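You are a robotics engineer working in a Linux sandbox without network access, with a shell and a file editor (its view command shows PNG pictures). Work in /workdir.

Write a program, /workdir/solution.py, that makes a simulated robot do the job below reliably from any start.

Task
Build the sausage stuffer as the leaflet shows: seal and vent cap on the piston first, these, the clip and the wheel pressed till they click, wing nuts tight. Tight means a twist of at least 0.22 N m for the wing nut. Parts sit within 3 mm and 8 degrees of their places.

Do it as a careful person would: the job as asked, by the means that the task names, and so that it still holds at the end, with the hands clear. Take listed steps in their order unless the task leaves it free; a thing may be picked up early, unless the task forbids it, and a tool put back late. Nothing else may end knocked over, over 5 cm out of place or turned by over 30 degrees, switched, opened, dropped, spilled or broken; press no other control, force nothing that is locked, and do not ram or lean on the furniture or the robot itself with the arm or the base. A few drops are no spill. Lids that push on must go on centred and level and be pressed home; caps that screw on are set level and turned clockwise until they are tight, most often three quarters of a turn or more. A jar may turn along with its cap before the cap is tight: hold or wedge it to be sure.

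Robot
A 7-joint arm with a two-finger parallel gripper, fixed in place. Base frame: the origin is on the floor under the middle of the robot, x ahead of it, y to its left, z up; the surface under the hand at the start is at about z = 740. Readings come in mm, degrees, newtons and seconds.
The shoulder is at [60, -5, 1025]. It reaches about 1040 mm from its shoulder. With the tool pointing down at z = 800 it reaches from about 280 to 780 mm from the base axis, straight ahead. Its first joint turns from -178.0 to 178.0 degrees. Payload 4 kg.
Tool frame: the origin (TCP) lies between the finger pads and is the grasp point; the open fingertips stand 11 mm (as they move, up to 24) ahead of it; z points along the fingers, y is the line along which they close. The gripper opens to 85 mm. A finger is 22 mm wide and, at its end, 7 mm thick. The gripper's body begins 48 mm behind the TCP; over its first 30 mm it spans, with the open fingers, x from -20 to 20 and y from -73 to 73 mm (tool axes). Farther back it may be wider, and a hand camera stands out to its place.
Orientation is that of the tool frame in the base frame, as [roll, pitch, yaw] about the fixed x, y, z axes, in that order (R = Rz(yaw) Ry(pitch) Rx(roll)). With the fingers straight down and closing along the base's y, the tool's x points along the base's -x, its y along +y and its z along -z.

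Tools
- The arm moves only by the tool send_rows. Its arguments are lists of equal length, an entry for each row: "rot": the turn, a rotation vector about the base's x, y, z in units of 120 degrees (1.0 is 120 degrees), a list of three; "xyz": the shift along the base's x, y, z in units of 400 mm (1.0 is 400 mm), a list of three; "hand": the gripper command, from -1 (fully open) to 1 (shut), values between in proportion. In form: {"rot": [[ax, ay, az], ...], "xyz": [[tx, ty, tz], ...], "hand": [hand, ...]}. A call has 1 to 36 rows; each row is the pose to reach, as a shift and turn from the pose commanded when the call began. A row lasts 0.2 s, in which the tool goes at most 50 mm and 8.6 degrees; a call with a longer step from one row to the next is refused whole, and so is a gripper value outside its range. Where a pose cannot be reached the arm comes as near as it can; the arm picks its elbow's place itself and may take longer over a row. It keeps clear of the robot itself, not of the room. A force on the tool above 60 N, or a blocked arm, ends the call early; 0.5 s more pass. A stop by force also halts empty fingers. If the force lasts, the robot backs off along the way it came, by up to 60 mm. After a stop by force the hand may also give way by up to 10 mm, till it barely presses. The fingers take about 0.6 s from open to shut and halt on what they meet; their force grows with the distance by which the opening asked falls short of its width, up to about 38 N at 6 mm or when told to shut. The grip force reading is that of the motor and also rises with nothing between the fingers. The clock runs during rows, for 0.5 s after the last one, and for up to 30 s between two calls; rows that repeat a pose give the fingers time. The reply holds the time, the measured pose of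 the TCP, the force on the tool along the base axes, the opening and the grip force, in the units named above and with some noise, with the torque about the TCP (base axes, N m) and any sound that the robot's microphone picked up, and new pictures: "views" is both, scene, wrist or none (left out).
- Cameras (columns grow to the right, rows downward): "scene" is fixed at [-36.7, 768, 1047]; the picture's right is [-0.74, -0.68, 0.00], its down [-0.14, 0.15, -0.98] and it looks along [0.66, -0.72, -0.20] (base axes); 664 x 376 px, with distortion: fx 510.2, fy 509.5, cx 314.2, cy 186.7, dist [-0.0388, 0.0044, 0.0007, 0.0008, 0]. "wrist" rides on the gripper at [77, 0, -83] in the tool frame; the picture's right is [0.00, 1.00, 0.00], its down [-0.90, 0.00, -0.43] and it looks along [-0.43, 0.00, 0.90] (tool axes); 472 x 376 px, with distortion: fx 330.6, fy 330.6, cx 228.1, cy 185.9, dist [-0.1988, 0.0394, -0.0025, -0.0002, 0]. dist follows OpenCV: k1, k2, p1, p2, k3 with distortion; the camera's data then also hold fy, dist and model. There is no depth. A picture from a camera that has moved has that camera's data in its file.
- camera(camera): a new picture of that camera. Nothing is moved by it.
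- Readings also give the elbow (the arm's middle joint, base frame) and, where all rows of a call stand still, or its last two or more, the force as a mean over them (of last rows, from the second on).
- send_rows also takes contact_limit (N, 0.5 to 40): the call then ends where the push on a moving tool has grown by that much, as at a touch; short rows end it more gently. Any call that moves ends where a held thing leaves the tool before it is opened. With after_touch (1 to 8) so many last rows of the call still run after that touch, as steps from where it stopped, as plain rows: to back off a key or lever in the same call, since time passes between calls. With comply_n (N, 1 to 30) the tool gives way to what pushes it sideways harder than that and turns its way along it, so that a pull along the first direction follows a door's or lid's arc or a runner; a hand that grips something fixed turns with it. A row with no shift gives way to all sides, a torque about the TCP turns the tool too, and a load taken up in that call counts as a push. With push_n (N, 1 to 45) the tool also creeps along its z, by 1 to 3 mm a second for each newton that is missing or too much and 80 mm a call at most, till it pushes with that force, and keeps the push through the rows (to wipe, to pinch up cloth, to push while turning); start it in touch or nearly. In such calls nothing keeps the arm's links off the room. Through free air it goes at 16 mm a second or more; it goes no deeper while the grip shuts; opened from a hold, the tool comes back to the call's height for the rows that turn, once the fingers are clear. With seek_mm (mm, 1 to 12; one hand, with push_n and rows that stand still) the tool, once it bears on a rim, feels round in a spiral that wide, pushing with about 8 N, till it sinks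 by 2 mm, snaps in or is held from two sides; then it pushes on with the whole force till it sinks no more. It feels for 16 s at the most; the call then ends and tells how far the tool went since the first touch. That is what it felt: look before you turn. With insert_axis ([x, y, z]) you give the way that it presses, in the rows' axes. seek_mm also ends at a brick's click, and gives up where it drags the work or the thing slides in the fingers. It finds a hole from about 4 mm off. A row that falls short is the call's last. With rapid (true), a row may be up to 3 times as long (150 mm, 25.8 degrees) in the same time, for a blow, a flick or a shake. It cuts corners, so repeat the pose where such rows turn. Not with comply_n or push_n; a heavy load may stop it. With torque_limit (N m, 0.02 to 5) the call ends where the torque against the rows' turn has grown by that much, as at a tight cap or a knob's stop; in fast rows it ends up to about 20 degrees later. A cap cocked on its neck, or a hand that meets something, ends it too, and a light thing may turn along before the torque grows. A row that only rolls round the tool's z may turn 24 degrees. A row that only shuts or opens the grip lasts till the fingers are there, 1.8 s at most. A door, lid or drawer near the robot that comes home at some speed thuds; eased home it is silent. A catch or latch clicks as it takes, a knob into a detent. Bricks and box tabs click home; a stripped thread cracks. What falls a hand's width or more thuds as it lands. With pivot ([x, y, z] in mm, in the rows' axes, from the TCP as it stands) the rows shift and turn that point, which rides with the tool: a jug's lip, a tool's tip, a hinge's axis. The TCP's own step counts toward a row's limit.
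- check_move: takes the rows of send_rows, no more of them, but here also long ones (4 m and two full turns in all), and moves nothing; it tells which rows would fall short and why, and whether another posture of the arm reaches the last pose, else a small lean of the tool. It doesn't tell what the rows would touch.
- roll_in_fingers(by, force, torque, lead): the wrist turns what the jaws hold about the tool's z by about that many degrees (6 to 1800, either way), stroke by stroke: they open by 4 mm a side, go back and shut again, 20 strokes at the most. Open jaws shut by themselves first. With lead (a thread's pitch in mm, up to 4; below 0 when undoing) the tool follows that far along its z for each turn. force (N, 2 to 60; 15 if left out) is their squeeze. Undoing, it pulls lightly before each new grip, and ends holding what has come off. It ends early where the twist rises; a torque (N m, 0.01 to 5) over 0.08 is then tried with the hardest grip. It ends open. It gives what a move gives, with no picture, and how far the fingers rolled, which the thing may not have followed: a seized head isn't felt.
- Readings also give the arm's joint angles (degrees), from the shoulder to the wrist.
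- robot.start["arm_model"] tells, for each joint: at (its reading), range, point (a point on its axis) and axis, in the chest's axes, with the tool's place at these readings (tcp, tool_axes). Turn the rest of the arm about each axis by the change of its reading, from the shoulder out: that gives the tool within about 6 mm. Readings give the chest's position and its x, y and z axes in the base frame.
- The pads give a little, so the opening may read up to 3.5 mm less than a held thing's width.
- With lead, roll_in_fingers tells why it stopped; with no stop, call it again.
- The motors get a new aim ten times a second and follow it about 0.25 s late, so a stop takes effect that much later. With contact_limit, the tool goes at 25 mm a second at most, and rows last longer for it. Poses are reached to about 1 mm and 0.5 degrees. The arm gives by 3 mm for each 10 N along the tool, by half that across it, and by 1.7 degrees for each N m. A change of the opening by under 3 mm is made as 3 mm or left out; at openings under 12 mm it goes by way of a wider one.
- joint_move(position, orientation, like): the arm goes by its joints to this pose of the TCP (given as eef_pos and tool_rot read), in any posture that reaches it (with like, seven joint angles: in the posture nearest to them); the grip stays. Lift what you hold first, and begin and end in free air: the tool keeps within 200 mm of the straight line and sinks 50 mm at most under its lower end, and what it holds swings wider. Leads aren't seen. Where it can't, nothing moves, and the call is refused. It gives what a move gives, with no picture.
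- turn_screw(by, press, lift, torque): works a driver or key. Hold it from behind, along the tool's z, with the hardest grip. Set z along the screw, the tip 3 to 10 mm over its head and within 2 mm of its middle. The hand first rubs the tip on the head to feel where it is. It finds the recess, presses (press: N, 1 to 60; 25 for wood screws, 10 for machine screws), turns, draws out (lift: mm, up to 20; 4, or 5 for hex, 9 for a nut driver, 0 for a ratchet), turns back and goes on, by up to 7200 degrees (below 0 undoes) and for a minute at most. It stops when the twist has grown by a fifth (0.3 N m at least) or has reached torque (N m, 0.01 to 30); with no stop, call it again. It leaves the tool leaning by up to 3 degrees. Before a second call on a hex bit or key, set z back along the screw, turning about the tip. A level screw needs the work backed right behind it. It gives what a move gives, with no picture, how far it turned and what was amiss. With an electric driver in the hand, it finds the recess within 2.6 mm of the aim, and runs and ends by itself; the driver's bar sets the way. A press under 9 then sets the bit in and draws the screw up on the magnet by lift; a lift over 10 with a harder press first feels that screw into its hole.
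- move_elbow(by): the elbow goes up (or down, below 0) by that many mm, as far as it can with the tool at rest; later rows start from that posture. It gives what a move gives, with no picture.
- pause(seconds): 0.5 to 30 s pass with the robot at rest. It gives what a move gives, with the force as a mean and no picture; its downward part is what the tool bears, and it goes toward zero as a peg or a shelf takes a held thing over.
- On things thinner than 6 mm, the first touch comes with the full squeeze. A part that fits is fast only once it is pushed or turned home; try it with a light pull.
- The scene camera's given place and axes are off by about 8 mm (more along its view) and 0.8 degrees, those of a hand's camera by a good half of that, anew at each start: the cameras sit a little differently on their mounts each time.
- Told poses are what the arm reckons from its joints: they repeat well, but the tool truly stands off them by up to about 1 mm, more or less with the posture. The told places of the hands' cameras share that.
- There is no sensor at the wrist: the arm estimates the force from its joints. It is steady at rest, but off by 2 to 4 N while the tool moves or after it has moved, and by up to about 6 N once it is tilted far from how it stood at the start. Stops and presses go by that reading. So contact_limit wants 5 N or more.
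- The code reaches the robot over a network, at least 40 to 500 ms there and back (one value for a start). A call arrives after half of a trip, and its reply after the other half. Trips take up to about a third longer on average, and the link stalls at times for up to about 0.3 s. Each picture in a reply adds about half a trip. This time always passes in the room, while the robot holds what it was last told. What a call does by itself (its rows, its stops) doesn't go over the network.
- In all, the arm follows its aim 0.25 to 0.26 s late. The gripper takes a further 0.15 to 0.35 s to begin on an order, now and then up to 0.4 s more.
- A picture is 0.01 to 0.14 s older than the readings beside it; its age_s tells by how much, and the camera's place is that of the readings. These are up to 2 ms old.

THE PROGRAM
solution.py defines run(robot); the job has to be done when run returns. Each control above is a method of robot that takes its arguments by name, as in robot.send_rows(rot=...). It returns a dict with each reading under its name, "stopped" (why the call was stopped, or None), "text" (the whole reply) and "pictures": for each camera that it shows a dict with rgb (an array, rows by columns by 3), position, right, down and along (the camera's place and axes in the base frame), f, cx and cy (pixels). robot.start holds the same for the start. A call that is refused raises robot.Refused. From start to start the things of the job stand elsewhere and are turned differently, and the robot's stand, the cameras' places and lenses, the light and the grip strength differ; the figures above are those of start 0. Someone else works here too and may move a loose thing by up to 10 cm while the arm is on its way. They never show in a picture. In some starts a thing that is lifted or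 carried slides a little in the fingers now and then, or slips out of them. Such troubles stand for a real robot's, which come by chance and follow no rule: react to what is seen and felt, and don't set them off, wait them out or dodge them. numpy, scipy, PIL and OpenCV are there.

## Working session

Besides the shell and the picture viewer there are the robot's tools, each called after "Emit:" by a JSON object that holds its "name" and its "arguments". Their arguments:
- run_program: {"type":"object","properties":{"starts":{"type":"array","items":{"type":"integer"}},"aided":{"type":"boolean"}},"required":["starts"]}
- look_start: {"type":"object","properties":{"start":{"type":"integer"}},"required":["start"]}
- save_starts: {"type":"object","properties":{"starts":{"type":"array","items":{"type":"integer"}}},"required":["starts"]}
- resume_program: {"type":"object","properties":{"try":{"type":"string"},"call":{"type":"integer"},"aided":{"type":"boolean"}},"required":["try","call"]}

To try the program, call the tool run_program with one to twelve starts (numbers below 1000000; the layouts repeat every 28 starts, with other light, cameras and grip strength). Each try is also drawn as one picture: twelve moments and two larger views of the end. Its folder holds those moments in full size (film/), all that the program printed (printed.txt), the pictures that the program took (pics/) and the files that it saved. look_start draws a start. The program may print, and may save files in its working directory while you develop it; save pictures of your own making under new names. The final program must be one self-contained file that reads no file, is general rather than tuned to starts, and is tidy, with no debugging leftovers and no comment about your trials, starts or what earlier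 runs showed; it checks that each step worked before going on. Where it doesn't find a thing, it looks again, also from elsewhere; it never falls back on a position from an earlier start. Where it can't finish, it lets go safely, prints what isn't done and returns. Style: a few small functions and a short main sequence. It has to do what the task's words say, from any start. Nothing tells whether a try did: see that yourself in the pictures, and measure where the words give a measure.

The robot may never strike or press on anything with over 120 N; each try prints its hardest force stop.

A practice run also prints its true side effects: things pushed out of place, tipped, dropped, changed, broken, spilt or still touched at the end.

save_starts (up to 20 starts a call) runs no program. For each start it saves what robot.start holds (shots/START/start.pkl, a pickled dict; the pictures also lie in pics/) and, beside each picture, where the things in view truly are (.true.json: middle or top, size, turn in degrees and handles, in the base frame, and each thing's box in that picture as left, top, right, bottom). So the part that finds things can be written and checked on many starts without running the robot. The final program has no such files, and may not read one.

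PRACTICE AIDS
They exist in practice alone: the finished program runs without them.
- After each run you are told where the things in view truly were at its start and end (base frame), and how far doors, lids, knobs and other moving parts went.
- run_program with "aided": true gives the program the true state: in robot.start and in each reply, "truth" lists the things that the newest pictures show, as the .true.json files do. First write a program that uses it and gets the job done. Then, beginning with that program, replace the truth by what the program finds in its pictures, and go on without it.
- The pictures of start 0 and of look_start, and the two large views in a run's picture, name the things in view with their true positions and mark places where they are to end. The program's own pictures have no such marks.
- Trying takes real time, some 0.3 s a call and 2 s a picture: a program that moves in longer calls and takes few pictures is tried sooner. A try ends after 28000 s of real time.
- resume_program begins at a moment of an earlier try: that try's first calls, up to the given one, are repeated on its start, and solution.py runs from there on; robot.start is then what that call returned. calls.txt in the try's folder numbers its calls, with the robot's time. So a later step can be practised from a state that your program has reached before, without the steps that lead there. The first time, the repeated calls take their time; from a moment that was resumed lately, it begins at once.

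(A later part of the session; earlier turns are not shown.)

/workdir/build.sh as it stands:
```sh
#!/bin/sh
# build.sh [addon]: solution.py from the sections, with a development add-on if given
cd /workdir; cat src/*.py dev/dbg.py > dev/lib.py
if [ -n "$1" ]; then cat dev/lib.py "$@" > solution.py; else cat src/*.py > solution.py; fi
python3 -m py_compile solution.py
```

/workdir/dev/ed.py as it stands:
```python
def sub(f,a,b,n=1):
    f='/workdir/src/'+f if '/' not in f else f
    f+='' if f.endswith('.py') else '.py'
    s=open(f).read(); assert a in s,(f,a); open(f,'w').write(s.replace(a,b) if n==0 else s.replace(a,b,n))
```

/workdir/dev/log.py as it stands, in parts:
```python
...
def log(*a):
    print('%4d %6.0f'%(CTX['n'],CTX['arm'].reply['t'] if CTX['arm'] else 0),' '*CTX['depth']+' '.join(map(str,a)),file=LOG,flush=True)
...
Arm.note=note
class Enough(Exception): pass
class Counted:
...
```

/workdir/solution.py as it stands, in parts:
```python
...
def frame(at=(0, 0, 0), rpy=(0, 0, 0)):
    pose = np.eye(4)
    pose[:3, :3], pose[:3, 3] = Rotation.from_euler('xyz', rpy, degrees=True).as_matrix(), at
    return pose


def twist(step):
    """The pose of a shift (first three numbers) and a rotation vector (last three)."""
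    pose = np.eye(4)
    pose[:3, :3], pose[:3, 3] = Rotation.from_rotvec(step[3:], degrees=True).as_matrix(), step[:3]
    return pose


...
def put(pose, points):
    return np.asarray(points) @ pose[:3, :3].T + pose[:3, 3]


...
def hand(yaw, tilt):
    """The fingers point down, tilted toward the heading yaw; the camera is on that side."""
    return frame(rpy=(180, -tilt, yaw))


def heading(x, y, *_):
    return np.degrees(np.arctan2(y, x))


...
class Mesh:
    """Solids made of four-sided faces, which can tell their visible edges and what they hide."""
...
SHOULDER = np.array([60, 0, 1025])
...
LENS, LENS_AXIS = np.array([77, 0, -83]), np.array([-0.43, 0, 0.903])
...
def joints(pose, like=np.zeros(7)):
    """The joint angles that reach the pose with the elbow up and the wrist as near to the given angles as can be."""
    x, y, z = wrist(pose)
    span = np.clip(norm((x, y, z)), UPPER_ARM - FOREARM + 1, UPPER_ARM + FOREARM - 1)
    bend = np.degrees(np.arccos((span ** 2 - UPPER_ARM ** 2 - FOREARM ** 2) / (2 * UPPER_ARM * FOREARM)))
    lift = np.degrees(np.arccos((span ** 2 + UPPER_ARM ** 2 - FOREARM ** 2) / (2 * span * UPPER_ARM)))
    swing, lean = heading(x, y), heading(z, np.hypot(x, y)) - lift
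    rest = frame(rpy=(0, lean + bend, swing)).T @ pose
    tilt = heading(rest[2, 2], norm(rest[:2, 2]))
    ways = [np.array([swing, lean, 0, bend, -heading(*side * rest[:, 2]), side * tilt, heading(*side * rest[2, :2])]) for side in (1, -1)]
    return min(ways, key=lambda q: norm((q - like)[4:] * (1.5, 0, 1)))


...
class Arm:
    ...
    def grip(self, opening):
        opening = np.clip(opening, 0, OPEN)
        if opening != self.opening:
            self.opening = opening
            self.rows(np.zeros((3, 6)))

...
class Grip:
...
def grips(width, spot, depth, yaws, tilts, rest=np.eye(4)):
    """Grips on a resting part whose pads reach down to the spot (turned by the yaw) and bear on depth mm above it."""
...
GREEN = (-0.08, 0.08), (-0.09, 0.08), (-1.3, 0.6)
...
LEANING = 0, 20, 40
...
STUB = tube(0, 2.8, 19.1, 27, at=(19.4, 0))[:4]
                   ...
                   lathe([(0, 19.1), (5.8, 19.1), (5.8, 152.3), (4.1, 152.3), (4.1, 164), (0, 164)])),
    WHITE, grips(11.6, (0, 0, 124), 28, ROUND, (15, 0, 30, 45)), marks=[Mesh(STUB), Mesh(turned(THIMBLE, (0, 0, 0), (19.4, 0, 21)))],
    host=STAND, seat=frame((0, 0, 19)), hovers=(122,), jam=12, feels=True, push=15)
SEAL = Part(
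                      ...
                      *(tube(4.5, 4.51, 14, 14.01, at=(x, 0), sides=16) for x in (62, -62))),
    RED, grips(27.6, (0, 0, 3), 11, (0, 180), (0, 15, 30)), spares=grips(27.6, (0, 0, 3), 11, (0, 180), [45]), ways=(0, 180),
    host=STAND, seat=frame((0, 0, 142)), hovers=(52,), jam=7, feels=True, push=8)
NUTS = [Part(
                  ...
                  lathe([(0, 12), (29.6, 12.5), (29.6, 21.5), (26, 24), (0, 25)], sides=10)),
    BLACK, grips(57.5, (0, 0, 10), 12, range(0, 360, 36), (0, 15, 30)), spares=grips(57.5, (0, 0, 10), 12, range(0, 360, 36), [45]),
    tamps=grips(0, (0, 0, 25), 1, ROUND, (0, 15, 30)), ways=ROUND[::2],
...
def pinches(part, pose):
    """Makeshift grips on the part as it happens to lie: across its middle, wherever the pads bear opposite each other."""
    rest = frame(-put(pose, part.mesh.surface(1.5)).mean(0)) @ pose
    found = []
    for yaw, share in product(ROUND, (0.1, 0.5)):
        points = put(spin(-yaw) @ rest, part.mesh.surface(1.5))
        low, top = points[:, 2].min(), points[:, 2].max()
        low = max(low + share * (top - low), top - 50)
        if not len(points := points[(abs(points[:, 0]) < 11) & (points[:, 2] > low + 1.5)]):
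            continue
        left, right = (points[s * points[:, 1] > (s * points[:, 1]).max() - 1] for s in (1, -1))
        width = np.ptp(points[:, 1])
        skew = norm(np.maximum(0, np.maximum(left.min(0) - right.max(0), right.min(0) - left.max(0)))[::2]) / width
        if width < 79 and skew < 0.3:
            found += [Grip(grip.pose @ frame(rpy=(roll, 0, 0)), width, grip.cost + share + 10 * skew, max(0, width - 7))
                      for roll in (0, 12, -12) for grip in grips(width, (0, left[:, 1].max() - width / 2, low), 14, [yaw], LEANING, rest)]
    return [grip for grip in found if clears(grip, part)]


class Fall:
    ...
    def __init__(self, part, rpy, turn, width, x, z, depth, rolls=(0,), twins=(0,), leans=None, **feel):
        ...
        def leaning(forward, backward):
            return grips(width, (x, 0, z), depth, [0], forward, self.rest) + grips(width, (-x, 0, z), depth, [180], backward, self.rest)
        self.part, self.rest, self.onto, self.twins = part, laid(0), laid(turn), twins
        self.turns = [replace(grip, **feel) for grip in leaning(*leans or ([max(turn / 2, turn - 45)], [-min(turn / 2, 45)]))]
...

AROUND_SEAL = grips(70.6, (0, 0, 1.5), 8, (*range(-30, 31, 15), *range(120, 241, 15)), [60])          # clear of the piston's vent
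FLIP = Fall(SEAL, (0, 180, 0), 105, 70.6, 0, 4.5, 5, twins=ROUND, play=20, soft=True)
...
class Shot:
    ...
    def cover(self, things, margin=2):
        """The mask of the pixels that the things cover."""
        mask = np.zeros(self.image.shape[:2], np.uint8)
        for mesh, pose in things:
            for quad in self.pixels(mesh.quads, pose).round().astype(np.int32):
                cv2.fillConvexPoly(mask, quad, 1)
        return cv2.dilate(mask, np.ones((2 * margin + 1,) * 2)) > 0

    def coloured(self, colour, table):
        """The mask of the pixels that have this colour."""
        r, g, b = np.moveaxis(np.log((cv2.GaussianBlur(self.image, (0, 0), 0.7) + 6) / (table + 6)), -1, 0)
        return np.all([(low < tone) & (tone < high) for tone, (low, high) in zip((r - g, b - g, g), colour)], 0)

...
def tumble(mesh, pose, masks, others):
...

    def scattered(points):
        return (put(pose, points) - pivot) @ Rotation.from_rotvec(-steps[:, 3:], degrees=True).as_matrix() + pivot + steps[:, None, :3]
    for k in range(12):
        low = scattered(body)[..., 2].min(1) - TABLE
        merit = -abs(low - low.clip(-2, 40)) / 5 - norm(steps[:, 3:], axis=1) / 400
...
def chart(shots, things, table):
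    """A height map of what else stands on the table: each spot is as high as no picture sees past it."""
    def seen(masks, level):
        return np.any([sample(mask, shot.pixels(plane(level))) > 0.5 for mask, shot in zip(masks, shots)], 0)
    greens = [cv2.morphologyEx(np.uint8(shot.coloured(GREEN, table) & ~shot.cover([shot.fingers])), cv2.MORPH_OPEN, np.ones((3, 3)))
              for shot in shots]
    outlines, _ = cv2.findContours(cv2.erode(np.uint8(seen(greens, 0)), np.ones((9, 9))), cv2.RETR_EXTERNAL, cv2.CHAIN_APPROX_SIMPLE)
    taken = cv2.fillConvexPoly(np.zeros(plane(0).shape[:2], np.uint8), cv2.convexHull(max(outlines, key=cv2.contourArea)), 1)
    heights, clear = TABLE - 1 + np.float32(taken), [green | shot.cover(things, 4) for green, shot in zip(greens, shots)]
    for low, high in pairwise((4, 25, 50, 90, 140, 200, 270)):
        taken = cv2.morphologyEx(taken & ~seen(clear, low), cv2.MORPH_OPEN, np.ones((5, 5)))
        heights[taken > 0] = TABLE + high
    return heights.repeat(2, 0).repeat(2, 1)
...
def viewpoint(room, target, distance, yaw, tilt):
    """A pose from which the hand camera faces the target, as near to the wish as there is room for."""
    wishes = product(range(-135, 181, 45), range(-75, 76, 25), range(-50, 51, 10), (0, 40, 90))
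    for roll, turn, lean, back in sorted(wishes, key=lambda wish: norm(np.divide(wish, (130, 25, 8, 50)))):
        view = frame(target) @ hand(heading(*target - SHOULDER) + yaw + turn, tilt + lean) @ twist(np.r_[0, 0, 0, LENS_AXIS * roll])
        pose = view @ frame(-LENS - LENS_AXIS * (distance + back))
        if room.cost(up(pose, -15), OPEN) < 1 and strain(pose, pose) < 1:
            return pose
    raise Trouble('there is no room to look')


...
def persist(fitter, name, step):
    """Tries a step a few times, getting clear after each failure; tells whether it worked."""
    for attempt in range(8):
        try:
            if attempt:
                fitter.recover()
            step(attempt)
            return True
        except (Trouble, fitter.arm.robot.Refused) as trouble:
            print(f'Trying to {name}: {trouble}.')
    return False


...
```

```bash
cd /workdir; cp -r src old/src_057; cat > dev/e_.py <<'E'
from ed import sub
sub('b_robot','''    ways = [np.array([swing, lean, 0, bend, -heading(*side * rest[:, 2]), side * tilt, heading(*side * rest[2, :2])]) for side in (1, -1)]
''','''    ways = [np.array([swing, lean, 0, bend, -heading(*side * rest[:, 2]), side * tilt, heading(*side * rest[2, :2])])
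            for side in (1, -1)]
''')
sub('c_parts','''ROUND, (15, 0, 30, 45)), marks=[Mesh(STUB)''','''ROUND, (15, 0, 30, 45)),
    marks=[Mesh(STUB)''')
sub('c_parts','''(0, 15, 30)), spares=grips(57.5''','''(0, 15, 30)),
    spares=grips(57.5''')
sub('c_parts','''            found += [Grip(grip.pose @ frame(rpy=(roll, 0, 0)), width, grip.cost + share + 10 * skew, max(0, width - 7))
                      for roll in (0, 12, -12) for grip in grips(width, (0, left[:, 1].max() - width / 2, low), 14, [yaw], LEANING, rest)]
''','''            level = grips(width, (0, left[:, 1].max() - width / 2, low), 14, [yaw], LEANING, rest)
            found += [Grip(grip.pose @ frame(rpy=(roll, 0, 0)), width, grip.cost + share + 10 * skew, max(0, width - 7))
                      for roll in (0, 12, -12) for grip in level]
''')
sub('c_parts','''            return grips(width, (x, 0, z), depth, [0], forward, self.rest) + grips(width, (-x, 0, z), depth, [180], backward, self.rest)
''','''            return (grips(width, (x, 0, z), depth, [0], forward, self.rest)
                    + grips(width, (-x, 0, z), depth, [180], backward, self.rest))
''')
sub('c_parts','''AROUND_SEAL = grips(70.6, (0, 0, 1.5), 8, (*range(-30, 31, 15), *range(120, 241, 15)), [60])          # clear of the piston's vent''',
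'''AROUND_SEAL = grips(70.6, (0, 0, 1.5), 8, (*range(-30, 31, 15), *range(120, 241, 15)), [60])     # clear of the piston's vent''')
sub('d_vision','''    def scattered(points):
        return (put(pose, points) - pivot) @ Rotation.from_rotvec(-steps[:, 3:], degrees=True).as_matrix() + pivot + steps[:, None, :3]
''','''    def scattered(points):
        turns = Rotation.from_rotvec(-steps[:, 3:], degrees=True).as_matrix()
        return (put(pose, points) - pivot) @ turns + pivot + steps[:, None, :3]
''')
sub('e_search','''    greens = [cv2.morphologyEx(np.uint8(shot.coloured(GREEN, table) & ~shot.cover([shot.fingers])), cv2.MORPH_OPEN, np.ones((3, 3)))
              for shot in shots]
    outlines, _ = cv2.findContours(cv2.erode(np.uint8(seen(greens, 0)), np.ones((9, 9))), cv2.RETR_EXTERNAL, cv2.CHAIN_APPROX_SIMPLE)
''','''    greens = [np.uint8(shot.coloured(GREEN, table) & ~shot.cover([shot.fingers])) for shot in shots]
    greens = [cv2.morphologyEx(green, cv2.MORPH_OPEN, np.ones((3, 3))) for green in greens]
    bare = cv2.erode(np.uint8(seen(greens, 0)), np.ones((9, 9)))
    outlines, _ = cv2.findContours(bare, cv2.RETR_EXTERNAL, cv2.CHAIN_APPROX_SIMPLE)
''')
sub('f_plan','''        view = frame(target) @ hand(heading(*target - SHOULDER) + yaw + turn, tilt + lean) @ twist(np.r_[0, 0, 0, LENS_AXIS * roll])
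        pose = view @ frame(-LENS - LENS_AXIS * (distance + back))
''','''        view = frame(target) @ hand(heading(*target - SHOULDER) + yaw + turn, tilt + lean)
        pose = view @ twist(np.r_[0, 0, 0, LENS_AXIS * roll]) @ frame(-LENS - LENS_AXIS * (distance + back))
''')
sub('i_main','''        except (Trouble, fitter.arm.robot.Refused) as trouble:''','''        except Exception as trouble:''')
sub('/workdir/dev/log.py','class Enough(Exception)','class Enough(BaseException)')
import glob
F=sorted(glob.glob('/workdir/src/*.py'))
for f in F:
    s=open(f).read().rstrip('\n')+('\n' if f==F[-1] else '\n\n\n')
    open(f,'w').write(s)
E
cd dev; python3 e_.py; cd ..; ./build.sh; awk 'length>130{print FILENAME": "FNR": "length}' src/*.py; diff <(cat old/src_057/*.py) solution.py; python3 -c "
import time;t=time.time()
import solution;print(time.time()-t)"; grep -n "Enough" dev/*.py | head -20
```

```text
src/c_parts.py: 183: 133
192c192,193
<     ways = [np.array([swing, lean, 0, bend, -heading(*side * rest[:, 2]), side * tilt, heading(*side * rest[2, :2])]) for side in (1, -1)]
---
>     ways = [np.array([swing, lean, 0, bend, -heading(*side * rest[:, 2]), side * tilt, heading(*side * rest[2, :2])])
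>             for side in (1, -1)]
339a341,342
> 
> 
414c417,418
<     WHITE, grips(11.6, (0, 0, 124), 28, ROUND, (15, 0, 30, 45)), marks=[Mesh(STUB), Mesh(turned(THIMBLE, (0, 0, 0), (19.4, 0, 21)))],
---
>     WHITE, grips(11.6, (0, 0, 124), 28, ROUND, (15, 0, 30, 45)),
>     marks=[Mesh(STUB), Mesh(turned(THIMBLE, (0, 0, 0), (19.4, 0, 21)))],
457c461,462
<     BLACK, grips(57.5, (0, 0, 10), 12, range(0, 360, 36), (0, 15, 30)), spares=grips(57.5, (0, 0, 10), 12, range(0, 360, 36), [45]),
---
>     BLACK, grips(57.5, (0, 0, 10), 12, range(0, 360, 36), (0, 15, 30)),
>     spares=grips(57.5, (0, 0, 10), 12, range(0, 360, 36), [45]),
482a488
>             level = grips(width, (0, left[:, 1].max() - width / 2, low), 14, [yaw], LEANING, rest)
484c490
<                       for roll in (0, 12, -12) for grip in grips(width, (0, left[:, 1].max() - width / 2, low), 14, [yaw], LEANING, rest)]
---
>                       for roll in (0, 12, -12) for grip in level]
499c505,506
<             return grips(width, (x, 0, z), depth, [0], forward, self.rest) + grips(width, (-x, 0, z), depth, [180], backward, self.rest)
---
>             return (grips(width, (x, 0, z), depth, [0], forward, self.rest)
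>                     + grips(width, (-x, 0, z), depth, [180], backward, self.rest))
506c513
< AROUND_SEAL = grips(70.6, (0, 0, 1.5), 8, (*range(-30, 31, 15), *range(120, 241, 15)), [60])          # clear of the piston's vent
---
> AROUND_SEAL = grips(70.6, (0, 0, 1.5), 8, (*range(-30, 31, 15), *range(120, 241, 15)), [60])     # clear of the piston's vent
697c704,705
<         return (put(pose, points) - pivot) @ Rotation.from_rotvec(-steps[:, 3:], degrees=True).as_matrix() + pivot + steps[:, None, :3]
---
>         turns = Rotation.from_rotvec(-steps[:, 3:], degrees=True).as_matrix()
>         return (put(pose, points) - pivot) @ turns + pivot + steps[:, None, :3]
747a756,757
> 
> 
802,804c812,815
<     greens = [cv2.morphologyEx(np.uint8(shot.coloured(GREEN, table) & ~shot.cover([shot.fingers])), cv2.MORPH_OPEN, np.ones((3, 3)))
<               for shot in shots]
<     outlines, _ = cv2.findContours(cv2.erode(np.uint8(seen(greens, 0)), np.ones((9, 9))), cv2.RETR_EXTERNAL, cv2.CHAIN_APPROX_SIMPLE)
---
>     greens = [np.uint8(shot.coloured(GREEN, table) & ~shot.cover([shot.fingers])) for shot in shots]
>     greens = [cv2.morphologyEx(green, cv2.MORPH_OPEN, np.ones((3, 3))) for green in greens]
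>     bare = cv2.erode(np.uint8(seen(greens, 0)), np.ones((9, 9)))
>     outlines, _ = cv2.findContours(bare, cv2.RETR_EXTERNAL, cv2.CHAIN_APPROX_SIMPLE)
810a822,823
> 
> 
899,900c912,913
<         view = frame(target) @ hand(heading(*target - SHOULDER) + yaw + turn, tilt + lean) @ twist(np.r_[0, 0, 0, LENS_AXIS * roll])
<         pose = view @ frame(-LENS - LENS_AXIS * (distance + back))
---
>         view = frame(target) @ hand(heading(*target - SHOULDER) + yaw + turn, tilt + lean)
>         pose = view @ twist(np.r_[0, 0, 0, LENS_AXIS * roll]) @ frame(-LENS - LENS_AXIS * (distance + back))
1125a1139,1140
> 
> 
1416a1432,1433
> 
> 
1427c1444
<         except (Trouble, fitter.arm.robot.Refused) as trouble:
---
>         except Exception as trouble:
0.6684131622314453
dev/drop.py:42:    except Enough: print('cut')
dev/drop2.py:32:    except Enough: print('cut')
dev/drop3.py:44:    except Enough: print('cut')
dev/e_.py:42:sub('/workdir/dev/log.py','class Enough(Exception)','class Enough(BaseException)')
dev/log.py:39:class Enough(BaseException): pass
dev/log.py:45:            if CTX['n']>LIMIT: raise Enough
dev/log.py:147:    except Enough: print('cut at the call limit')
dev/x2.py:30:    except Enough: print('cut')
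dev/x3.py:11:    except Enough: print('cut')
```

Emit:
{"name": "run_program", "arguments": {"starts": [122,123,124,125,126,127,128,129,130,131,132,133], "aided": false}}

```text
start 122: the program ran to its end; ended at 1636 s after 828 calls; force stops 0; side effects: none; picture: runs/057_start122/film.png
truly, at the start (base frame, mm): stuffer stand middle [657.0, 251.0, 824.0], turned -84.0 degrees; stuffer barrel middle [710.0, 470.0, 797.0], turned -72.0 degrees; stuffing nozzle middle [484.0, 321.0, 751.0], turned -79.0 degrees; stuffer piston middle [714.0, 71.0, 822.0], turned -134.0 degrees; stuffer crosshead middle [548.0, 16.0, 751.0], turned -141.0 degrees; nozzle clip middle [432.0, 258.0, 748.0], turned -86.0 degrees; piston seal middle [575.0, 512.0, 745.0], turned -41.0 degrees; vent cap middle [443.0, 390.0, 746.0], turned 145.0 degrees; wing nut middle [507.0, 206.0, 750.0], turned 122.0 degrees; wing nut middle [567.0, 405.0, 750.0], turned 36.0 degrees; hand wheel middle [777.0, -6.0, 752.0], turned 95.0 degrees; yellow sprouting tier middle [537.0, -169.0, 761.0], turned 61.0 degrees
truly, at the end (base frame, mm): stuffer stand middle [631.0, 243.0, 824.0], turned -84.0 degrees; stuffer barrel middle [635.0, 244.0, 811.0], turned -83.0 degrees; stuffing nozzle middle [553.0, 234.0, 771.0], turned -84.0 degrees; stuffer piston middle [641.0, 245.0, 841.0], turned -84.0 degrees; stuffer crosshead middle [641.0, 244.0, 893.0], turned -84.0 degrees; nozzle clip middle [585.0, 238.0, 788.0], turned -84.0 degrees; piston seal middle [641.0, 245.0, 773.0], turned -17.0 degrees; vent cap middle [643.0, 226.0, 787.0], turned -100.0 degrees; wing nut middle [634.0, 306.0, 906.0], turned 100.0 degrees; wing nut middle [646.0, 182.0, 906.0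], turned -77.0 degrees; hand wheel middle [641.0, 245.0, 924.0], turned 108.0 degrees; leaflet middle [924.0, 268.0, 873.0], turned -89.0 degrees
The sausage stuffer is built.

start 123: the program ran to its end; ended at 1583 s after 782 calls; force stops 0; side effects: none; picture: runs/057_start123/film.png
truly, at the start (base frame, mm): stuffer stand middle [601.0, 199.0, 824.0], turned -107.0 degrees; stuffer barrel middle [636.0, 439.0, 797.0], turned 137.0 degrees; stuffing nozzle middle [436.0, 134.0, 751.0], turned -91.0 degrees; stuffer piston middle [654.0, 31.0, 822.0], turned -140.0 degrees; stuffer crosshead middle [488.0, -21.0, 751.0], turned -122.0 degrees; nozzle clip middle [525.0, 381.0, 748.0], turned 175.0 degrees; piston seal middle [458.0, 315.0, 745.0], turned -53.0 degrees; vent cap middle [381.0, -147.0, 746.0], turned 116.0 degrees; wing nut middle [383.0, 397.0, 750.0], turned 135.0 degrees; wing nut middle [378.0, 21.0, 750.0], turned 113.0 degrees; hand wheel middle [753.0, -82.0, 752.0], turned 52.0 degrees; yellow sprouting tier middle [466.0, -240.0, 761.0], turned 61.0 degrees; siphon cap middle [488.0, -378.0, 751.0], turned -89.0 degrees; orange sprouting tier middle [641.0, -264.0, 761.0], turned 11.0 degrees; wooden lid knob middle [418.0, -394.0, 754.0], turned -89.0 degrees; siphon cap middle [489.0, -438.0, 751.0], turned -89.0 degrees
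truly, at the end (base frame, mm): stuffer stand middle [601.0, 200.0, 824.0], turned -107.0 degrees; stuffer barrel middle [604.0, 198.0, 811.0], turned -106.0 degrees; stuffing nozzle middle [526.0, 223.0, 771.0], turned -107.0 degrees; stuffer piston middle [609.0, 197.0, 841.0], turned -107.0 degrees; stuffer crosshead middle [609.0, 197.0, 893.0], turned -107.0 degrees; nozzle clip middle [556.0, 213.0, 788.0], turned 73.0 degrees; piston seal middle [609.0, 197.0, 773.0], turned 4.0 degrees; wing nut middle [628.0, 256.0, 906.0], turned 99.0 degrees; wing nut middle [591.0, 138.0, 906.0], turned -173.0 degrees; hand wheel middle [609.0, 197.0, 924.0], turned 42.0 degrees; leaflet middle [854.0, 197.0, 873.0], turned -89.0 degrees
The sausage stuffer is built.

start 124: the program ran to its end; ended at 1462 s after 795 calls; force stops 0; side effects: none; picture: runs/057_start124/film.png
truly, at the start (base frame, mm): stuffer stand middle [633.0, 305.0, 824.0], turned -68.0 degrees; stuffer barrel middle [684.0, 497.0, 797.0], turned -61.0 degrees; stuffing nozzle middle [508.0, 422.0, 751.0], turned -55.0 degrees; stuffer piston middle [706.0, 114.0, 822.0], turned -130.0 degrees; stuffer crosshead middle [509.0, 96.0, 751.0], turned 15.0 degrees; nozzle clip middle [432.0, 466.0, 748.0], turned -43.0 degrees; piston seal middle [548.0, 571.0, 745.0], turned -1.0 degrees; vent cap middle [422.0, 18.0, 746.0], turned -128.0 degrees; wing nut middle [486.0, 483.0, 750.0], turned -141.0 degrees; wing nut middle [419.0, 201.0, 750.0], turned 85.0 degrees; hand wheel middle [613.0, 2.0, 752.0], turned 7.0 degrees; yellow sprouting tier middle [502.0, -134.0, 761.0], turned 61.0 degrees; orange sprouting tier middle [677.0, -158.0, 761.0], turned 11.0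 degrees
truly, at the end (base frame, mm): stuffer stand middle [611.0, 293.0, 824.0], turned -68.0 degrees; stuffer barrel middle [614.0, 293.0, 811.0], turned -68.0 degrees; stuffing nozzle middle [539.0, 263.0, 771.0], turned -68.0 degrees; stuffer piston middle [618.0, 295.0, 841.0], turned -67.0 degrees; stuffer crosshead middle [619.0, 295.0, 893.0], turned 112.0 degrees; nozzle clip middle [568.0, 275.0, 788.0], turned -67.0 degrees; piston seal middle [618.0, 295.0, 773.0], turned 37.0 degrees; vent cap middle [626.0, 277.0, 787.0], turned -66.0 degrees; wing nut middle [595.0, 353.0, 906.0], turned -70.0 degrees; wing nut middle [643.0, 239.0, 906.0], turned 111.0 degrees; hand wheel middle [618.0, 295.0, 924.0], turned -114.0 degrees; leaflet middle [889.0, 304.0, 873.0], turned -89.0 degrees
The sausage stuffer is built.

start 125: the program ran to its end; ended at 2258 s after 1010 calls; force stops 0; side effects: none; picture: runs/057_start125/film.png
truly, at the start (base frame, mm): stuffer stand middle [676.0, 335.0, 824.0], turned -89.0 degrees; stuffer barrel middle [475.0, 519.0, 797.0], turned 113.0 degrees; stuffing nozzle middle [574.0, 465.0, 751.0], turned -85.0 degrees; stuffer piston middle [623.0, 49.0, 822.0], turned 27.0 degrees; stuffer crosshead middle [563.0, 187.0, 751.0], turned 176.0 degrees; nozzle clip middle [492.0, 409.0, 748.0], turned -102.0 degrees; piston seal middle [632.0, 588.0, 745.0], turned -40.0 degrees; vent cap middle [454.0, 286.0, 746.0], turned -75.0 degrees; wing nut middle [496.0, 319.0, 750.0], turned 117.0 degrees; wing nut middle [505.0, 84.0, 750.0], turned -17.0 degrees; hand wheel middle [719.0, 119.0, 752.0], turned -30.0 degrees
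truly, at the end (base frame, mm): stuffer stand middle [609.0, 300.0, 824.0], turned -88.0 degrees; stuffer barrel middle [612.0, 301.0, 811.0], turned -89.0 degrees; stuffing nozzle middle [530.0, 297.0, 771.0], turned -88.0 degrees; stuffer piston middle [617.0, 302.0, 841.0], turned -88.0 degrees; stuffer crosshead middle [617.0, 301.0, 893.0], turned -88.0 degrees; nozzle clip middle [562.0, 298.0, 788.0], turned -88.0 degrees; piston seal middle [617.0, 302.0, 773.0], turned 126.0 degrees; wing nut middle [615.0, 363.0, 906.0], turned -72.0 degrees; wing nut middle [620.0, 239.0, 906.0], turned 99.0 degrees; hand wheel middle [617.0, 302.0, 924.0], turned -11.0 degrees; leaflet middle [924.0, 339.0, 873.0], turned -89.0 degrees
Trying to fit the vent cap: the fingers missed the vent cap.
Trying to fit the vent cap: it is not on its seat.
Trying to fit the nozzle: it slipped out of the fingers.
The sausage stuffer is built.

start 126: the program ran to its end; ended at 1066 s after 627 calls; force stops 0; side effects: none; picture: runs/057_start126/film.png
truly, at the start (base frame, mm): stuffer stand middle [610.0, 423.0, 824.0], turned -71.0 degrees; stuffer barrel middle [593.0, 664.0, 797.0], turned 161.0 degrees; stuffing nozzle middle [423.0, 405.0, 751.0], turned -109.0 degrees; stuffer piston middle [619.0, 216.0, 822.0], turned -145.0 degrees; stuffer crosshead middle [478.0, 193.0, 751.0], turned -5.0 degrees; nozzle clip middle [388.0, 587.0, 748.0], turned -42.0 degrees; piston seal middle [428.0, 686.0, 745.0], turned -139.0 degrees; vent cap middle [548.0, 291.0, 746.0], turned 12.0 degrees; wing nut middle [484.0, 563.0, 750.0], turned 158.0 degrees; wing nut middle [727.0, 182.0, 750.0], turned -83.0 degrees; hand wheel middle [679.0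, 137.0, 752.0], turned -127.0 degrees
truly, at the end (base frame, mm): stuffer stand middle [554.0, 377.0, 824.0], turned -70.0 degrees; stuffer barrel middle [557.0, 378.0, 811.0], turned -70.0 degrees; stuffing nozzle middle [481.0, 350.0, 771.0], turned -70.0 degrees; stuffer piston middle [562.0, 380.0, 841.0], turned -69.0 degrees; stuffer crosshead middle [562.0, 379.0, 893.0], turned 110.0 degrees; nozzle clip middle [510.0, 361.0, 788.0], turned -71.0 degrees; piston seal middle [562.0, 380.0, 773.0], turned -123.0 degrees; wing nut middle [583.0, 92.0, 750.0], turned 75.0 degrees; wing nut middle [727.0, 182.0, 750.0], turned -83.0 degrees; hand wheel middle [679.0, 137.0, 752.0], turned -127.0 degrees; leaflet middle [853.0, 410.0, 873.0], turned -89.0 degrees
Trying to fit the wing nut: the wing nut is nowhere to be seen.
Trying to fit the wing nut: there is no room to look.
Trying to fit the wing nut: there is no room to look.
Trying to fit the wing nut: there is no room to look.
Trying to fit the wing nut: there is no room to look.
Trying to fit the wing nut: there is no room to look.
Trying to fit the wing nut: there is no room to look.
Trying to fit the wing nut: there is no room to look.
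Not done: fit the wing nut, fit the wing nut, fit the wheel.

start 127: the program ran to its end; ended at 1929 s after 721 calls; force stops 0; side effects: none; picture: runs/057_start127/film.png
truly, at the start (base frame, mm): stuffer stand middle [570.0, 371.0, 824.0], turned -89.0 degrees; stuffer barrel middle [588.0, 599.0, 797.0], turned 68.0 degrees; stuffing nozzle middle [415.0, 453.0, 751.0], turned -85.0 degrees; stuffer piston middle [596.0, 190.0, 822.0], turned -141.0 degrees; stuffer crosshead middle [436.0, 157.0, 751.0], turned 171.0 degrees; nozzle clip middle [350.0, 602.0, 748.0], turned -72.0 degrees; piston seal middle [450.0, 629.0, 745.0], turned -60.0 degrees; vent cap middle [521.0, 108.0, 746.0], turned 135.0 degrees; wing nut middle [377.0, 535.0, 750.0], turned -171.0 degrees; wing nut middle [457.0, 259.0, 750.0], turned 141.0 degrees; hand wheel middle [633.0, 88.0, 752.0], turned -150.0 degrees
truly, at the end (base frame, mm): stuffer stand middle [558.0, 363.0, 824.0], turned -88.0 degrees; stuffer barrel middle [552.0, -19.0, 800.0], turned -11.0 degrees; stuffing nozzle middle [415.0, 453.0, 751.0], turned -85.0 degrees; stuffer piston middle [595.0, 189.0, 822.0], turned -143.0 degrees; stuffer crosshead middle [436.0, 157.0, 751.0], turned 171.0 degrees; nozzle clip middle [350.0, 602.0, 748.0], turned -72.0 degrees; piston seal middle [595.0, 189.0, 754.0], turned -134.0 degrees; vent cap middle [579.0, 178.0, 768.0], turned -99.0 degrees; wing nut middle [377.0, 535.0, 750.0], turned -171.0 degrees; wing nut middle [457.0, 259.0, 750.0], turned 141.0 degrees; hand wheel middle [633.0, 88.0, 752.0], turned -150.0 degrees; orange sprouting tier middle [609.0, -92.0, 761.0], turned 12.0 degrees; yellow sprouting tier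 middle [431.0, -63.0, 761.0], turned 61.0 degrees; siphon cap middle [453.0, -201.0, 751.0], turned -89.0 degrees; sprouter catch bowl middle [579.0, -259.0, 765.0], turned -89.0 degrees; wooden lid knob middle [383.0, -217.0, 754.0], turned -89.0 degrees
Trying to fit the barrel: it slipped out of the fingers.
Trying to fit the barrel: the barrel is nowhere to be seen.
Trying to fit the barrel: the barrel is nowhere to be seen.
Trying to fit the barrel: the barrel is nowhere to be seen.
Trying to fit the barrel: the barrel is nowhere to be seen.
Trying to fit the barrel: the barrel is nowhere to be seen.
Trying to fit the barrel: the barrel is nowhere to be seen.
Trying to fit the barrel: the barrel is nowhere to be seen.
Not done: fit the barrel, fit the nozzle, fit the clip, fit the piston, fit the crosshead, fit the wing nut, fit the wing nut, fit the wheel.

start 128: the program ran to its end; ended at 915 s after 450 calls; force stops 0; side effects: none; picture: runs/057_start128/film.png
truly, at the start (base frame, mm): stuffer stand middle [641.0, 300.0, 824.0], turned -89.0 degrees; stuffer barrel middle [724.0, 536.0, 797.0], turned -34.0 degrees; stuffing nozzle middle [495.0, 380.0, 751.0], turned -60.0 degrees; stuffer piston middle [717.0, 105.0, 822.0], turned -127.0 degrees; stuffer crosshead middle [496.0, 137.0, 751.0], turned 16.0 degrees; nozzle clip middle [448.0, 244.0, 748.0], turned -6.0 degrees; piston seal middle [498.0, 557.0, 745.0], turned -169.0 degrees; vent cap middle [619.0, 27.0, 746.0], turned 16.0 degrees; wing nut middle [402.0, 437.0, 750.0], turned 38.0 degrees; wing nut middle [411.0, 308.0, 750.0], turned -176.0 degrees; hand wheel middle [446.0, -8.0, 752.0], turned 90.0 degrees
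truly, at the end (base frame, mm): stuffer stand middle [615.0, 288.0, 824.0], turned -88.0 degrees; stuffer barrel middle [827.0, 552.0, 781.0], turned -77.0 degrees; stuffing nozzle middle [495.0, 380.0, 751.0], turned -60.0 degrees; stuffer piston middle [599.0, -54.0, 822.0], turned 150.0 degrees; stuffer crosshead middle [496.0, 137.0, 751.0], turned 16.0 degrees; nozzle clip middle [448.0, 244.0, 748.0], turned -6.0 degrees; piston seal middle [599.0, -54.0, 754.0], turned 69.0 degrees; vent cap middle [582.0, -45.0, 768.0], turned 135.0 degrees; wing nut middle [402.0, 437.0, 750.0], turned 38.0 degrees; wing nut middle [411.0, 308.0, 750.0], turned -176.0 degrees; hand wheel middle [446.0, -8.0, 752.0], turned 90.0 degrees; leaflet middle [889.0, 303.0, 873.0], turned -89.0 degrees
Trying to fit the barrel: it slipped out of the fingers.
Trying to fit the barrel: the barrel cannot be gripped.
Trying to fit the barrel: the barrel cannot be gripped.
Trying to fit the barrel: the barrel cannot be gripped.
Trying to fit the barrel: the barrel cannot be gripped.
Trying to fit the barrel: the barrel cannot be gripped.
Trying to fit the barrel: the barrel cannot be gripped.
Trying to fit the barrel: the barrel cannot be gripped.
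Not done: fit the barrel, fit the nozzle, fit the clip, fit the piston, fit the crosshead, fit the wing nut, fit the wing nut, fit the wheel.

start 129: the program ran to its end; ended at 1574 s after 780 calls; force stops 0; side effects: none; picture: runs/057_start129/film.png
truly, at the start (base frame, mm): stuffer stand middle [606.0, 194.0, 824.0], turned -89.0 degrees; stuffer barrel middle [634.0, 398.0, 797.0], turned -69.0 degrees; stuffing nozzle middle [411.0, 226.0, 751.0], turned -93.0 degrees; stuffer piston middle [650.0, -11.0, 822.0], turned -152.0 degrees; stuffer crosshead middle [437.0, 17.0, 751.0], turned -46.0 degrees; nozzle clip middle [395.0, 462.0, 748.0], turned -100.0 degrees; piston seal middle [483.0, 422.0, 745.0], turned -95.0 degrees; vent cap middle [358.0, 126.0, 746.0], turned -11.0 degrees; wing nut middle [475.0, 95.0, 750.0], turned -108.0 degrees; wing nut middle [391.0, 328.0, 750.0], turned 162.0 degrees; hand wheel middle [700.0, -118.0, 752.0], turned 58.0 degrees; yellow sprouting tier middle [466.0, -240.0, 761.0], turned 61.0 degrees
truly, at the end (base frame, mm): stuffer stand middle [606.0, 193.0, 824.0], turned -89.0 degrees; stuffer barrel middle [634.0, 398.0, 797.0], turned -69.0 degrees; stuffing nozzle middle [411.0, 226.0, 751.0], turned -93.0 degrees; stuffer piston middle [657.0, -31.0, 822.0], turned 149.0 degrees; stuffer crosshead middle [437.0, 17.0, 751.0], turned -46.0 degrees; nozzle clip middle [395.0, 462.0, 748.0], turned -100.0 degrees; piston seal middle [611.0, 158.0, 788.0], turned -148.0 degrees; vent cap middle [358.0, 126.0, 746.0], turned -11.0 degrees; wing nut middle [475.0, 95.0, 750.0], turned -108.0 degrees; wing nut middle [391.0, 328.0, 750.0], turned 162.0 degrees; hand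 wheel middle [700.0, -118.0, 752.0], turned 58.0 degrees; orange sprouting tier middle [641.0, -264.0, 761.0], turned 11.0 degrees; leaflet middle [863.0, -432.0, 873.0], turned -89.0 degrees; sprouter catch bowl middle [614.0, -436.0, 765.0], turned -89.0 degrees; siphon cap middle [488.0, -378.0, 751.0], turned -89.0 degrees; yellow sprouting tier middle [466.0, -240.0, 761.0], turned 61.0 degrees
Trying to fit the seal: it slipped out of the fingers.
Trying to fit the seal: a pose was out of reach.
Trying to fit the seal: a pose was out of reach.
Trying to fit the seal: it slipped out of the fingers.
Trying to fit the seal: the seal is nowhere to be seen.
Trying to fit the seal: the seal is nowhere to be seen.
Trying to fit the seal: the seal is nowhere to be seen.
Trying to fit the seal: the seal is nowhere to be seen.
Not done: fit the seal, fit the vent cap, bring the stand within reach, fit the barrel, fit the nozzle, fit the clip, fit the piston, fit the crosshead, fit the wing nut, fit the wing nut, fit the wheel.

start 130: the program ran to its end; ended at 2848 s after 1259 calls; force stops 0; side effects: none; picture: runs/057_start130/film.png
truly, at the start (base frame, mm): stuffer stand middle [535.0, 335.0, 824.0], turned -89.0 degrees; stuffer barrel middle [582.0, 550.0, 797.0], turned 58.0 degrees; stuffing nozzle middle [380.0, 411.0, 751.0], turned -80.0 degrees; stuffer piston middle [576.0, 176.0, 822.0], turned -149.0 degrees; stuffer crosshead middle [404.0, 175.0, 751.0], turned -147.0 degrees; nozzle clip middle [327.0, 235.0, 748.0], turned 20.0 degrees; piston seal middle [437.0, 564.0, 745.0], turned -135.0 degrees; vent cap middle [358.0, 326.0, 746.0], turned 94.0 degrees; wing nut middle [504.0, -1.0, 750.0], turned -14.0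 degrees; wing nut middle [390.0, 274.0, 750.0], turned -50.0 degrees; hand wheel middle [463.0, 55.0, 752.0], turned 52.0 degrees; leaflet middle [783.0, 339.0, 873.0], turned -89.0 degrees
truly, at the end (base frame, mm): stuffer stand middle [535.0, 335.0, 824.0], turned -89.0 degrees; stuffer barrel middle [539.0, 334.0, 811.0], turned -90.0 degrees; stuffing nozzle middle [457.0, 334.0, 771.0], turned -89.0 degrees; stuffer piston middle [544.0, 334.0, 841.0], turned -89.0 degrees; stuffer crosshead middle [544.0, 334.0, 893.0], turned -89.0 degrees; nozzle clip middle [489.0, 334.0, 788.0], turned 90.0 degrees; piston seal middle [544.0, 334.0, 773.0], turned -133.0 degrees; vent cap middle [545.0, 314.0, 787.0], turned -58.0 degrees; wing nut middle [543.0, 397.0, 906.0], turned 16.0 degrees; wing nut middle [545.0, 273.0, 906.0], turned 10.0 degrees; hand wheel middle [544.0, 334.0, 924.0], turned -31.0 degrees; leaflet middle [783.0, 339.0, 873.0], turned -89.0 degrees
Trying to fit the seal: it slipped out of the fingers.
Trying to fit the seal: it slipped out of the fingers.
Trying to fit the wing nut: it slipped out of the fingers.
Trying to fit the wing nut: it slipped out of the fingers.
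Trying to fit the wing nut: the wing nut is not where it was.
Trying to fit the wing nut: it slipped out of the fingers.
The sausage stuffer is built.

start 131: the program ran to its end; ended at 1439 s after 764 calls; force stops 0; side effects: none; picture: runs/057_start131/film.png
truly, at the start (base frame, mm): stuffer stand middle [612.0, 243.0, 824.0], turned -80.0 degrees; stuffer barrel middle [644.0, 521.0, 797.0], turned 70.0 degrees; stuffing nozzle middle [425.0, 356.0, 751.0], turned -121.0 degrees; stuffer piston middle [582.0, 32.0, 822.0], turned -58.0 degrees; stuffer crosshead middle [407.0, 85.0, 751.0], turned 110.0 degrees; nozzle clip middle [413.0, 516.0, 748.0], turned -163.0 degrees; piston seal middle [519.0, 418.0, 745.0], turned 92.0 degrees; vent cap middle [545.0, 106.0, 746.0], turned -85.0 degrees; wing nut middle [376.0, 463.0, 750.0], turned -37.0 degrees; wing nut middle [411.0, 190.0, 750.0], turned -71.0 degrees; hand wheel middle [396.0, -51.0, 752.0], turned -16.0 degrees
truly, at the end (base frame, mm): stuffer stand middle [611.0, 243.0, 824.0], turned -80.0 degrees; stuffer barrel middle [614.0, 244.0, 811.0], turned -81.0 degrees; stuffing nozzle middle [534.0, 230.0, 771.0], turned -80.0 degrees; stuffer piston middle [619.0, 244.0, 841.0], turned -79.0 degrees; stuffer crosshead middle [619.0, 244.0, 893.0], turned -80.0 degrees; nozzle clip middle [565.0, 235.0, 788.0], turned 100.0 degrees; piston seal middle [619.0, 244.0, 773.0], turned 5.0 degrees; vent cap middle [622.0, 225.0, 787.0], turned -112.0 degrees; wing nut middle [609.0, 306.0, 906.0], turned -86.0 degrees; wing nut middle [631.0, 184.0, 906.0], turned -161.0 degrees; hand wheel middle [619.0, 244.0, 924.0], turned 159.0 degrees; leaflet middle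 [853.0, 268.0, 873.0], turned -89.0 degrees
The sausage stuffer is built.

start 132: the program ran to its end; ended at 1547 s after 756 calls; force stops 0; side effects: none; picture: runs/057_start132/film.png
truly, at the start (base frame, mm): stuffer stand middle [630.0, 149.0, 824.0], turned -74.0 degrees; stuffer barrel middle [669.0, 354.0, 797.0], turned 131.0 degrees; stuffing nozzle middle [504.0, 273.0, 751.0], turned -73.0 degrees; stuffer piston middle [683.0, -1.0, 822.0], turned -149.0 degrees; stuffer crosshead middle [518.0, -67.0, 751.0], turned -77.0 degrees; nozzle clip middle [439.0, 318.0, 748.0], turned 53.0 degrees; piston seal middle [545.0, 397.0, 745.0], turned 51.0 degrees; vent cap middle [514.0, 54.0, 746.0], turned 50.0 degrees; wing nut middle [542.0, 19.0, 750.0], turned -40.0 degrees; wing nut middle [406.0, 363.0, 750.0], turned 176.0 degrees; hand wheel middle [765.0, -96.0, 752.0], turned 53.0 degrees
truly, at the end (base frame, mm): stuffer stand middle [630.0, 148.0, 824.0], turned -73.0 degrees; stuffer barrel middle [633.0, 149.0, 811.0], turned -73.0 degrees; stuffing nozzle middle [554.0, 127.0, 771.0], turned -73.0 degrees; stuffer piston middle [638.0, 150.0, 841.0], turned -73.0 degrees; stuffer crosshead middle [638.0, 150.0, 893.0], turned 107.0 degrees; nozzle clip middle [585.0, 135.0, 788.0], turned 106.0 degrees; piston seal middle [638.0, 150.0, 773.0], turned 77.0 degrees; vent cap middle [643.0, 131.0, 787.0], turned -48.0 degrees; wing nut middle [656.0, 91.0, 906.0], turned 12.0 degrees; wing nut middle [620.0, 210.0, 906.0], turned 76.0 degrees; hand wheel middle [638.0, 150.0, 924.0], turned 63.0 degrees; leaflet middle [889.0, 162.0, 873.0], turned -89.0 degrees
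The sausage stuffer is built.

start 133: the program ran to its end; ended at 1532 s after 803 calls; force stops 0; side effects: none; picture: runs/057_start133/film.png
truly, at the start (base frame, mm): stuffer stand middle [617.0, 307.0, 824.0], turned -81.0 degrees; stuffer barrel middle [639.0, 579.0, 797.0], turned 147.0 degrees; stuffing nozzle middle [422.0, 441.0, 751.0], turned -100.0 degrees; stuffer piston middle [688.0, 62.0, 822.0], turned -162.0 degrees; stuffer crosshead middle [530.0, 170.0, 751.0], turned -33.0 degrees; nozzle clip middle [385.0, 324.0, 748.0], turned -57.0 degrees; piston seal middle [525.0, 494.0, 745.0], turned -54.0 degrees; vent cap middle [512.0, 102.0, 746.0], turned 70.0 degrees; wing nut middle [448.0, 276.0, 750.0], turned -8.0 degrees; wing nut middle [465.0, 84.0, 750.0], turned -33.0 degrees; hand wheel middle [381.0, 36.0, 752.0], turned 162.0 degrees; yellow sprouting tier middle [466.0, -98.0, 761.0], turned 61.0 degrees; orange sprouting tier middle [641.0, -123.0, 761.0], turned 11.0 degrees; siphon cap middle [488.0, -237.0, 751.0], turned -89.0 degrees; wooden lid knob middle [418.0, -253.0, 754.0], turned -89.0 degrees; siphon cap middle [489.0, -297.0, 751.0], turned -89.0 degrees
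truly, at the end (base frame, mm): stuffer stand middle [604.0, 301.0, 824.0], turned -81.0 degrees; stuffer barrel middle [607.0, 302.0, 811.0], turned -82.0 degrees; stuffing nozzle middle [527.0, 289.0, 771.0], turned -81.0 degrees; stuffer piston middle [612.0, 302.0, 841.0], turned -79.0 degrees; stuffer crosshead middle [613.0, 302.0, 893.0], turned 99.0 degrees; nozzle clip middle [559.0, 294.0, 788.0], turned -80.0 degrees; piston seal middle [612.0, 302.0, 773.0], turned -30.0 degrees; vent cap middle [616.0, 283.0, 787.0], turned -118.0 degrees; wing nut middle [623.0, 242.0, 906.0], turned -86.0 degrees; wing nut middle [603.0, 364.0, 906.0], turned -105.0 degrees; hand wheel middle [612.0, 302.0, 924.0], turned -123.0 degrees; leaflet middle [853.0, 339.0, 873.0], turned -89.0 degrees
The sausage stuffer is built.
```

View /workdir/runs/057_start126/film.png

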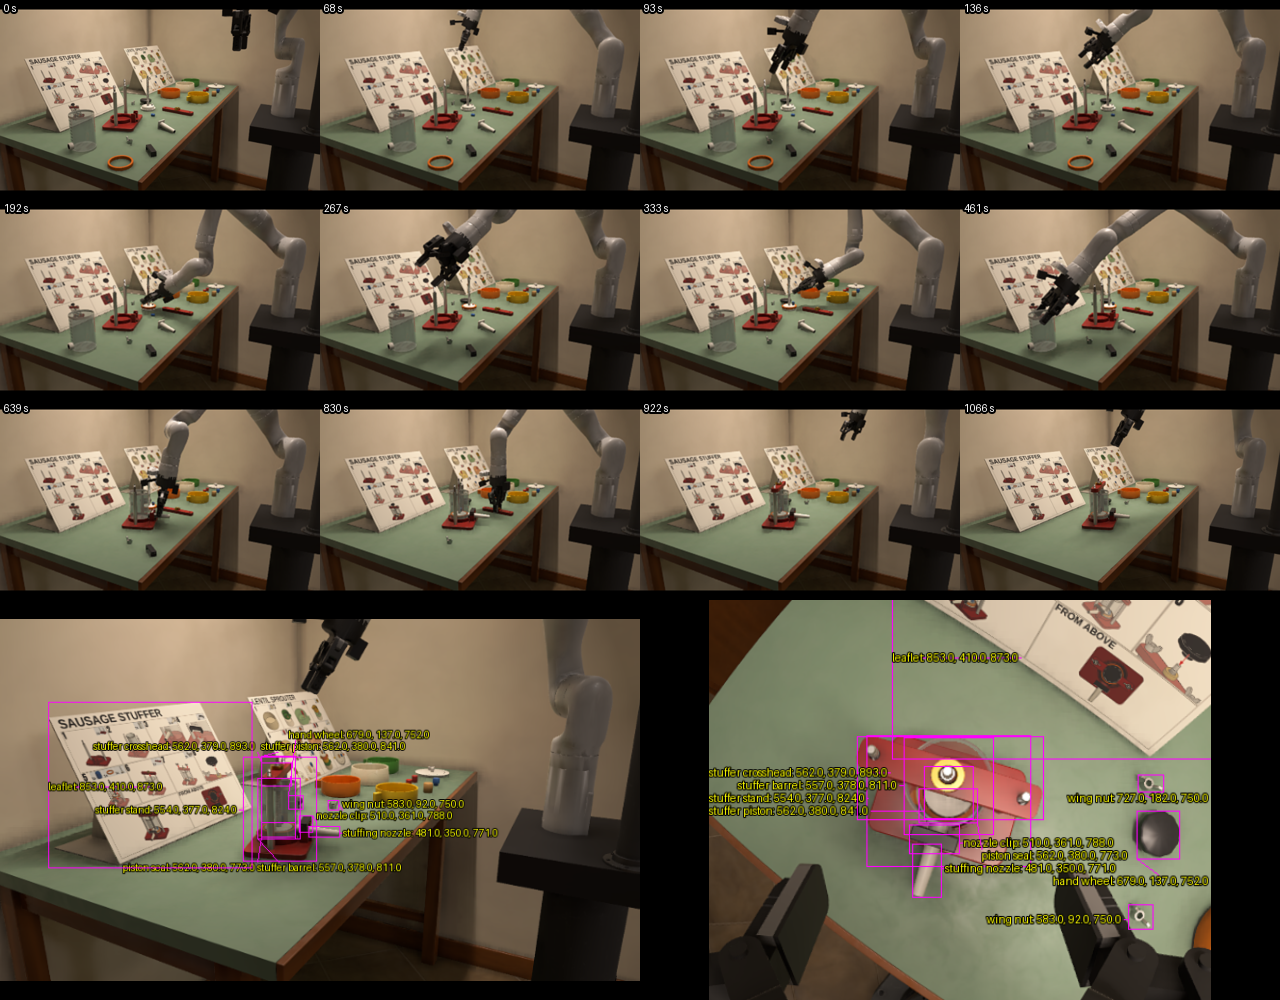

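```bash
cd /workdir; for s in 126 127 128 129; do ls runs/057_start$s; ls runs/057_start$s/pics | wc -l; done; head -5 runs/057_start126/calls.txt; ls runs/057_start126/pics | head -6; cat runs/057_start126/pics/$(ls runs/057_start126/pics | grep json | tail -1)
```

```text
calls.txt
film
film.png
pics
printed.txt
solution.py
194
calls.txt
film
film.png
pics
printed.txt
solution.py
318
calls.txt
film
film.png
pics
printed.txt
solution.py
168
calls.txt
film
film.png
pics
printed.txt
solution.py
280
1 3.5 s joint_move
2 7.0 s joint_move
3 8.0 s send_rows
4 8.2 s camera
5 10.0 s joint_move
000_scene.json
000_scene.png
000_wrist.json
000_wrist.png
005_wrist.json
005_wrist.png
{"position": [528.6, 354.8, 1164.0], "right": [0.6045, -0.7965, 0.0016], "down": [-0.7941, -0.6028, -0.0777], "along": [0.0629, 0.0456, -0.9969], "f": 330.6, "cx": 228.1, "cy": 185.9, "fy": 330.6, "dist": [-0.1988, 0.0394, -0.0025, -0.0002, 0], "model": "radial", "age_s": 0.035}
```

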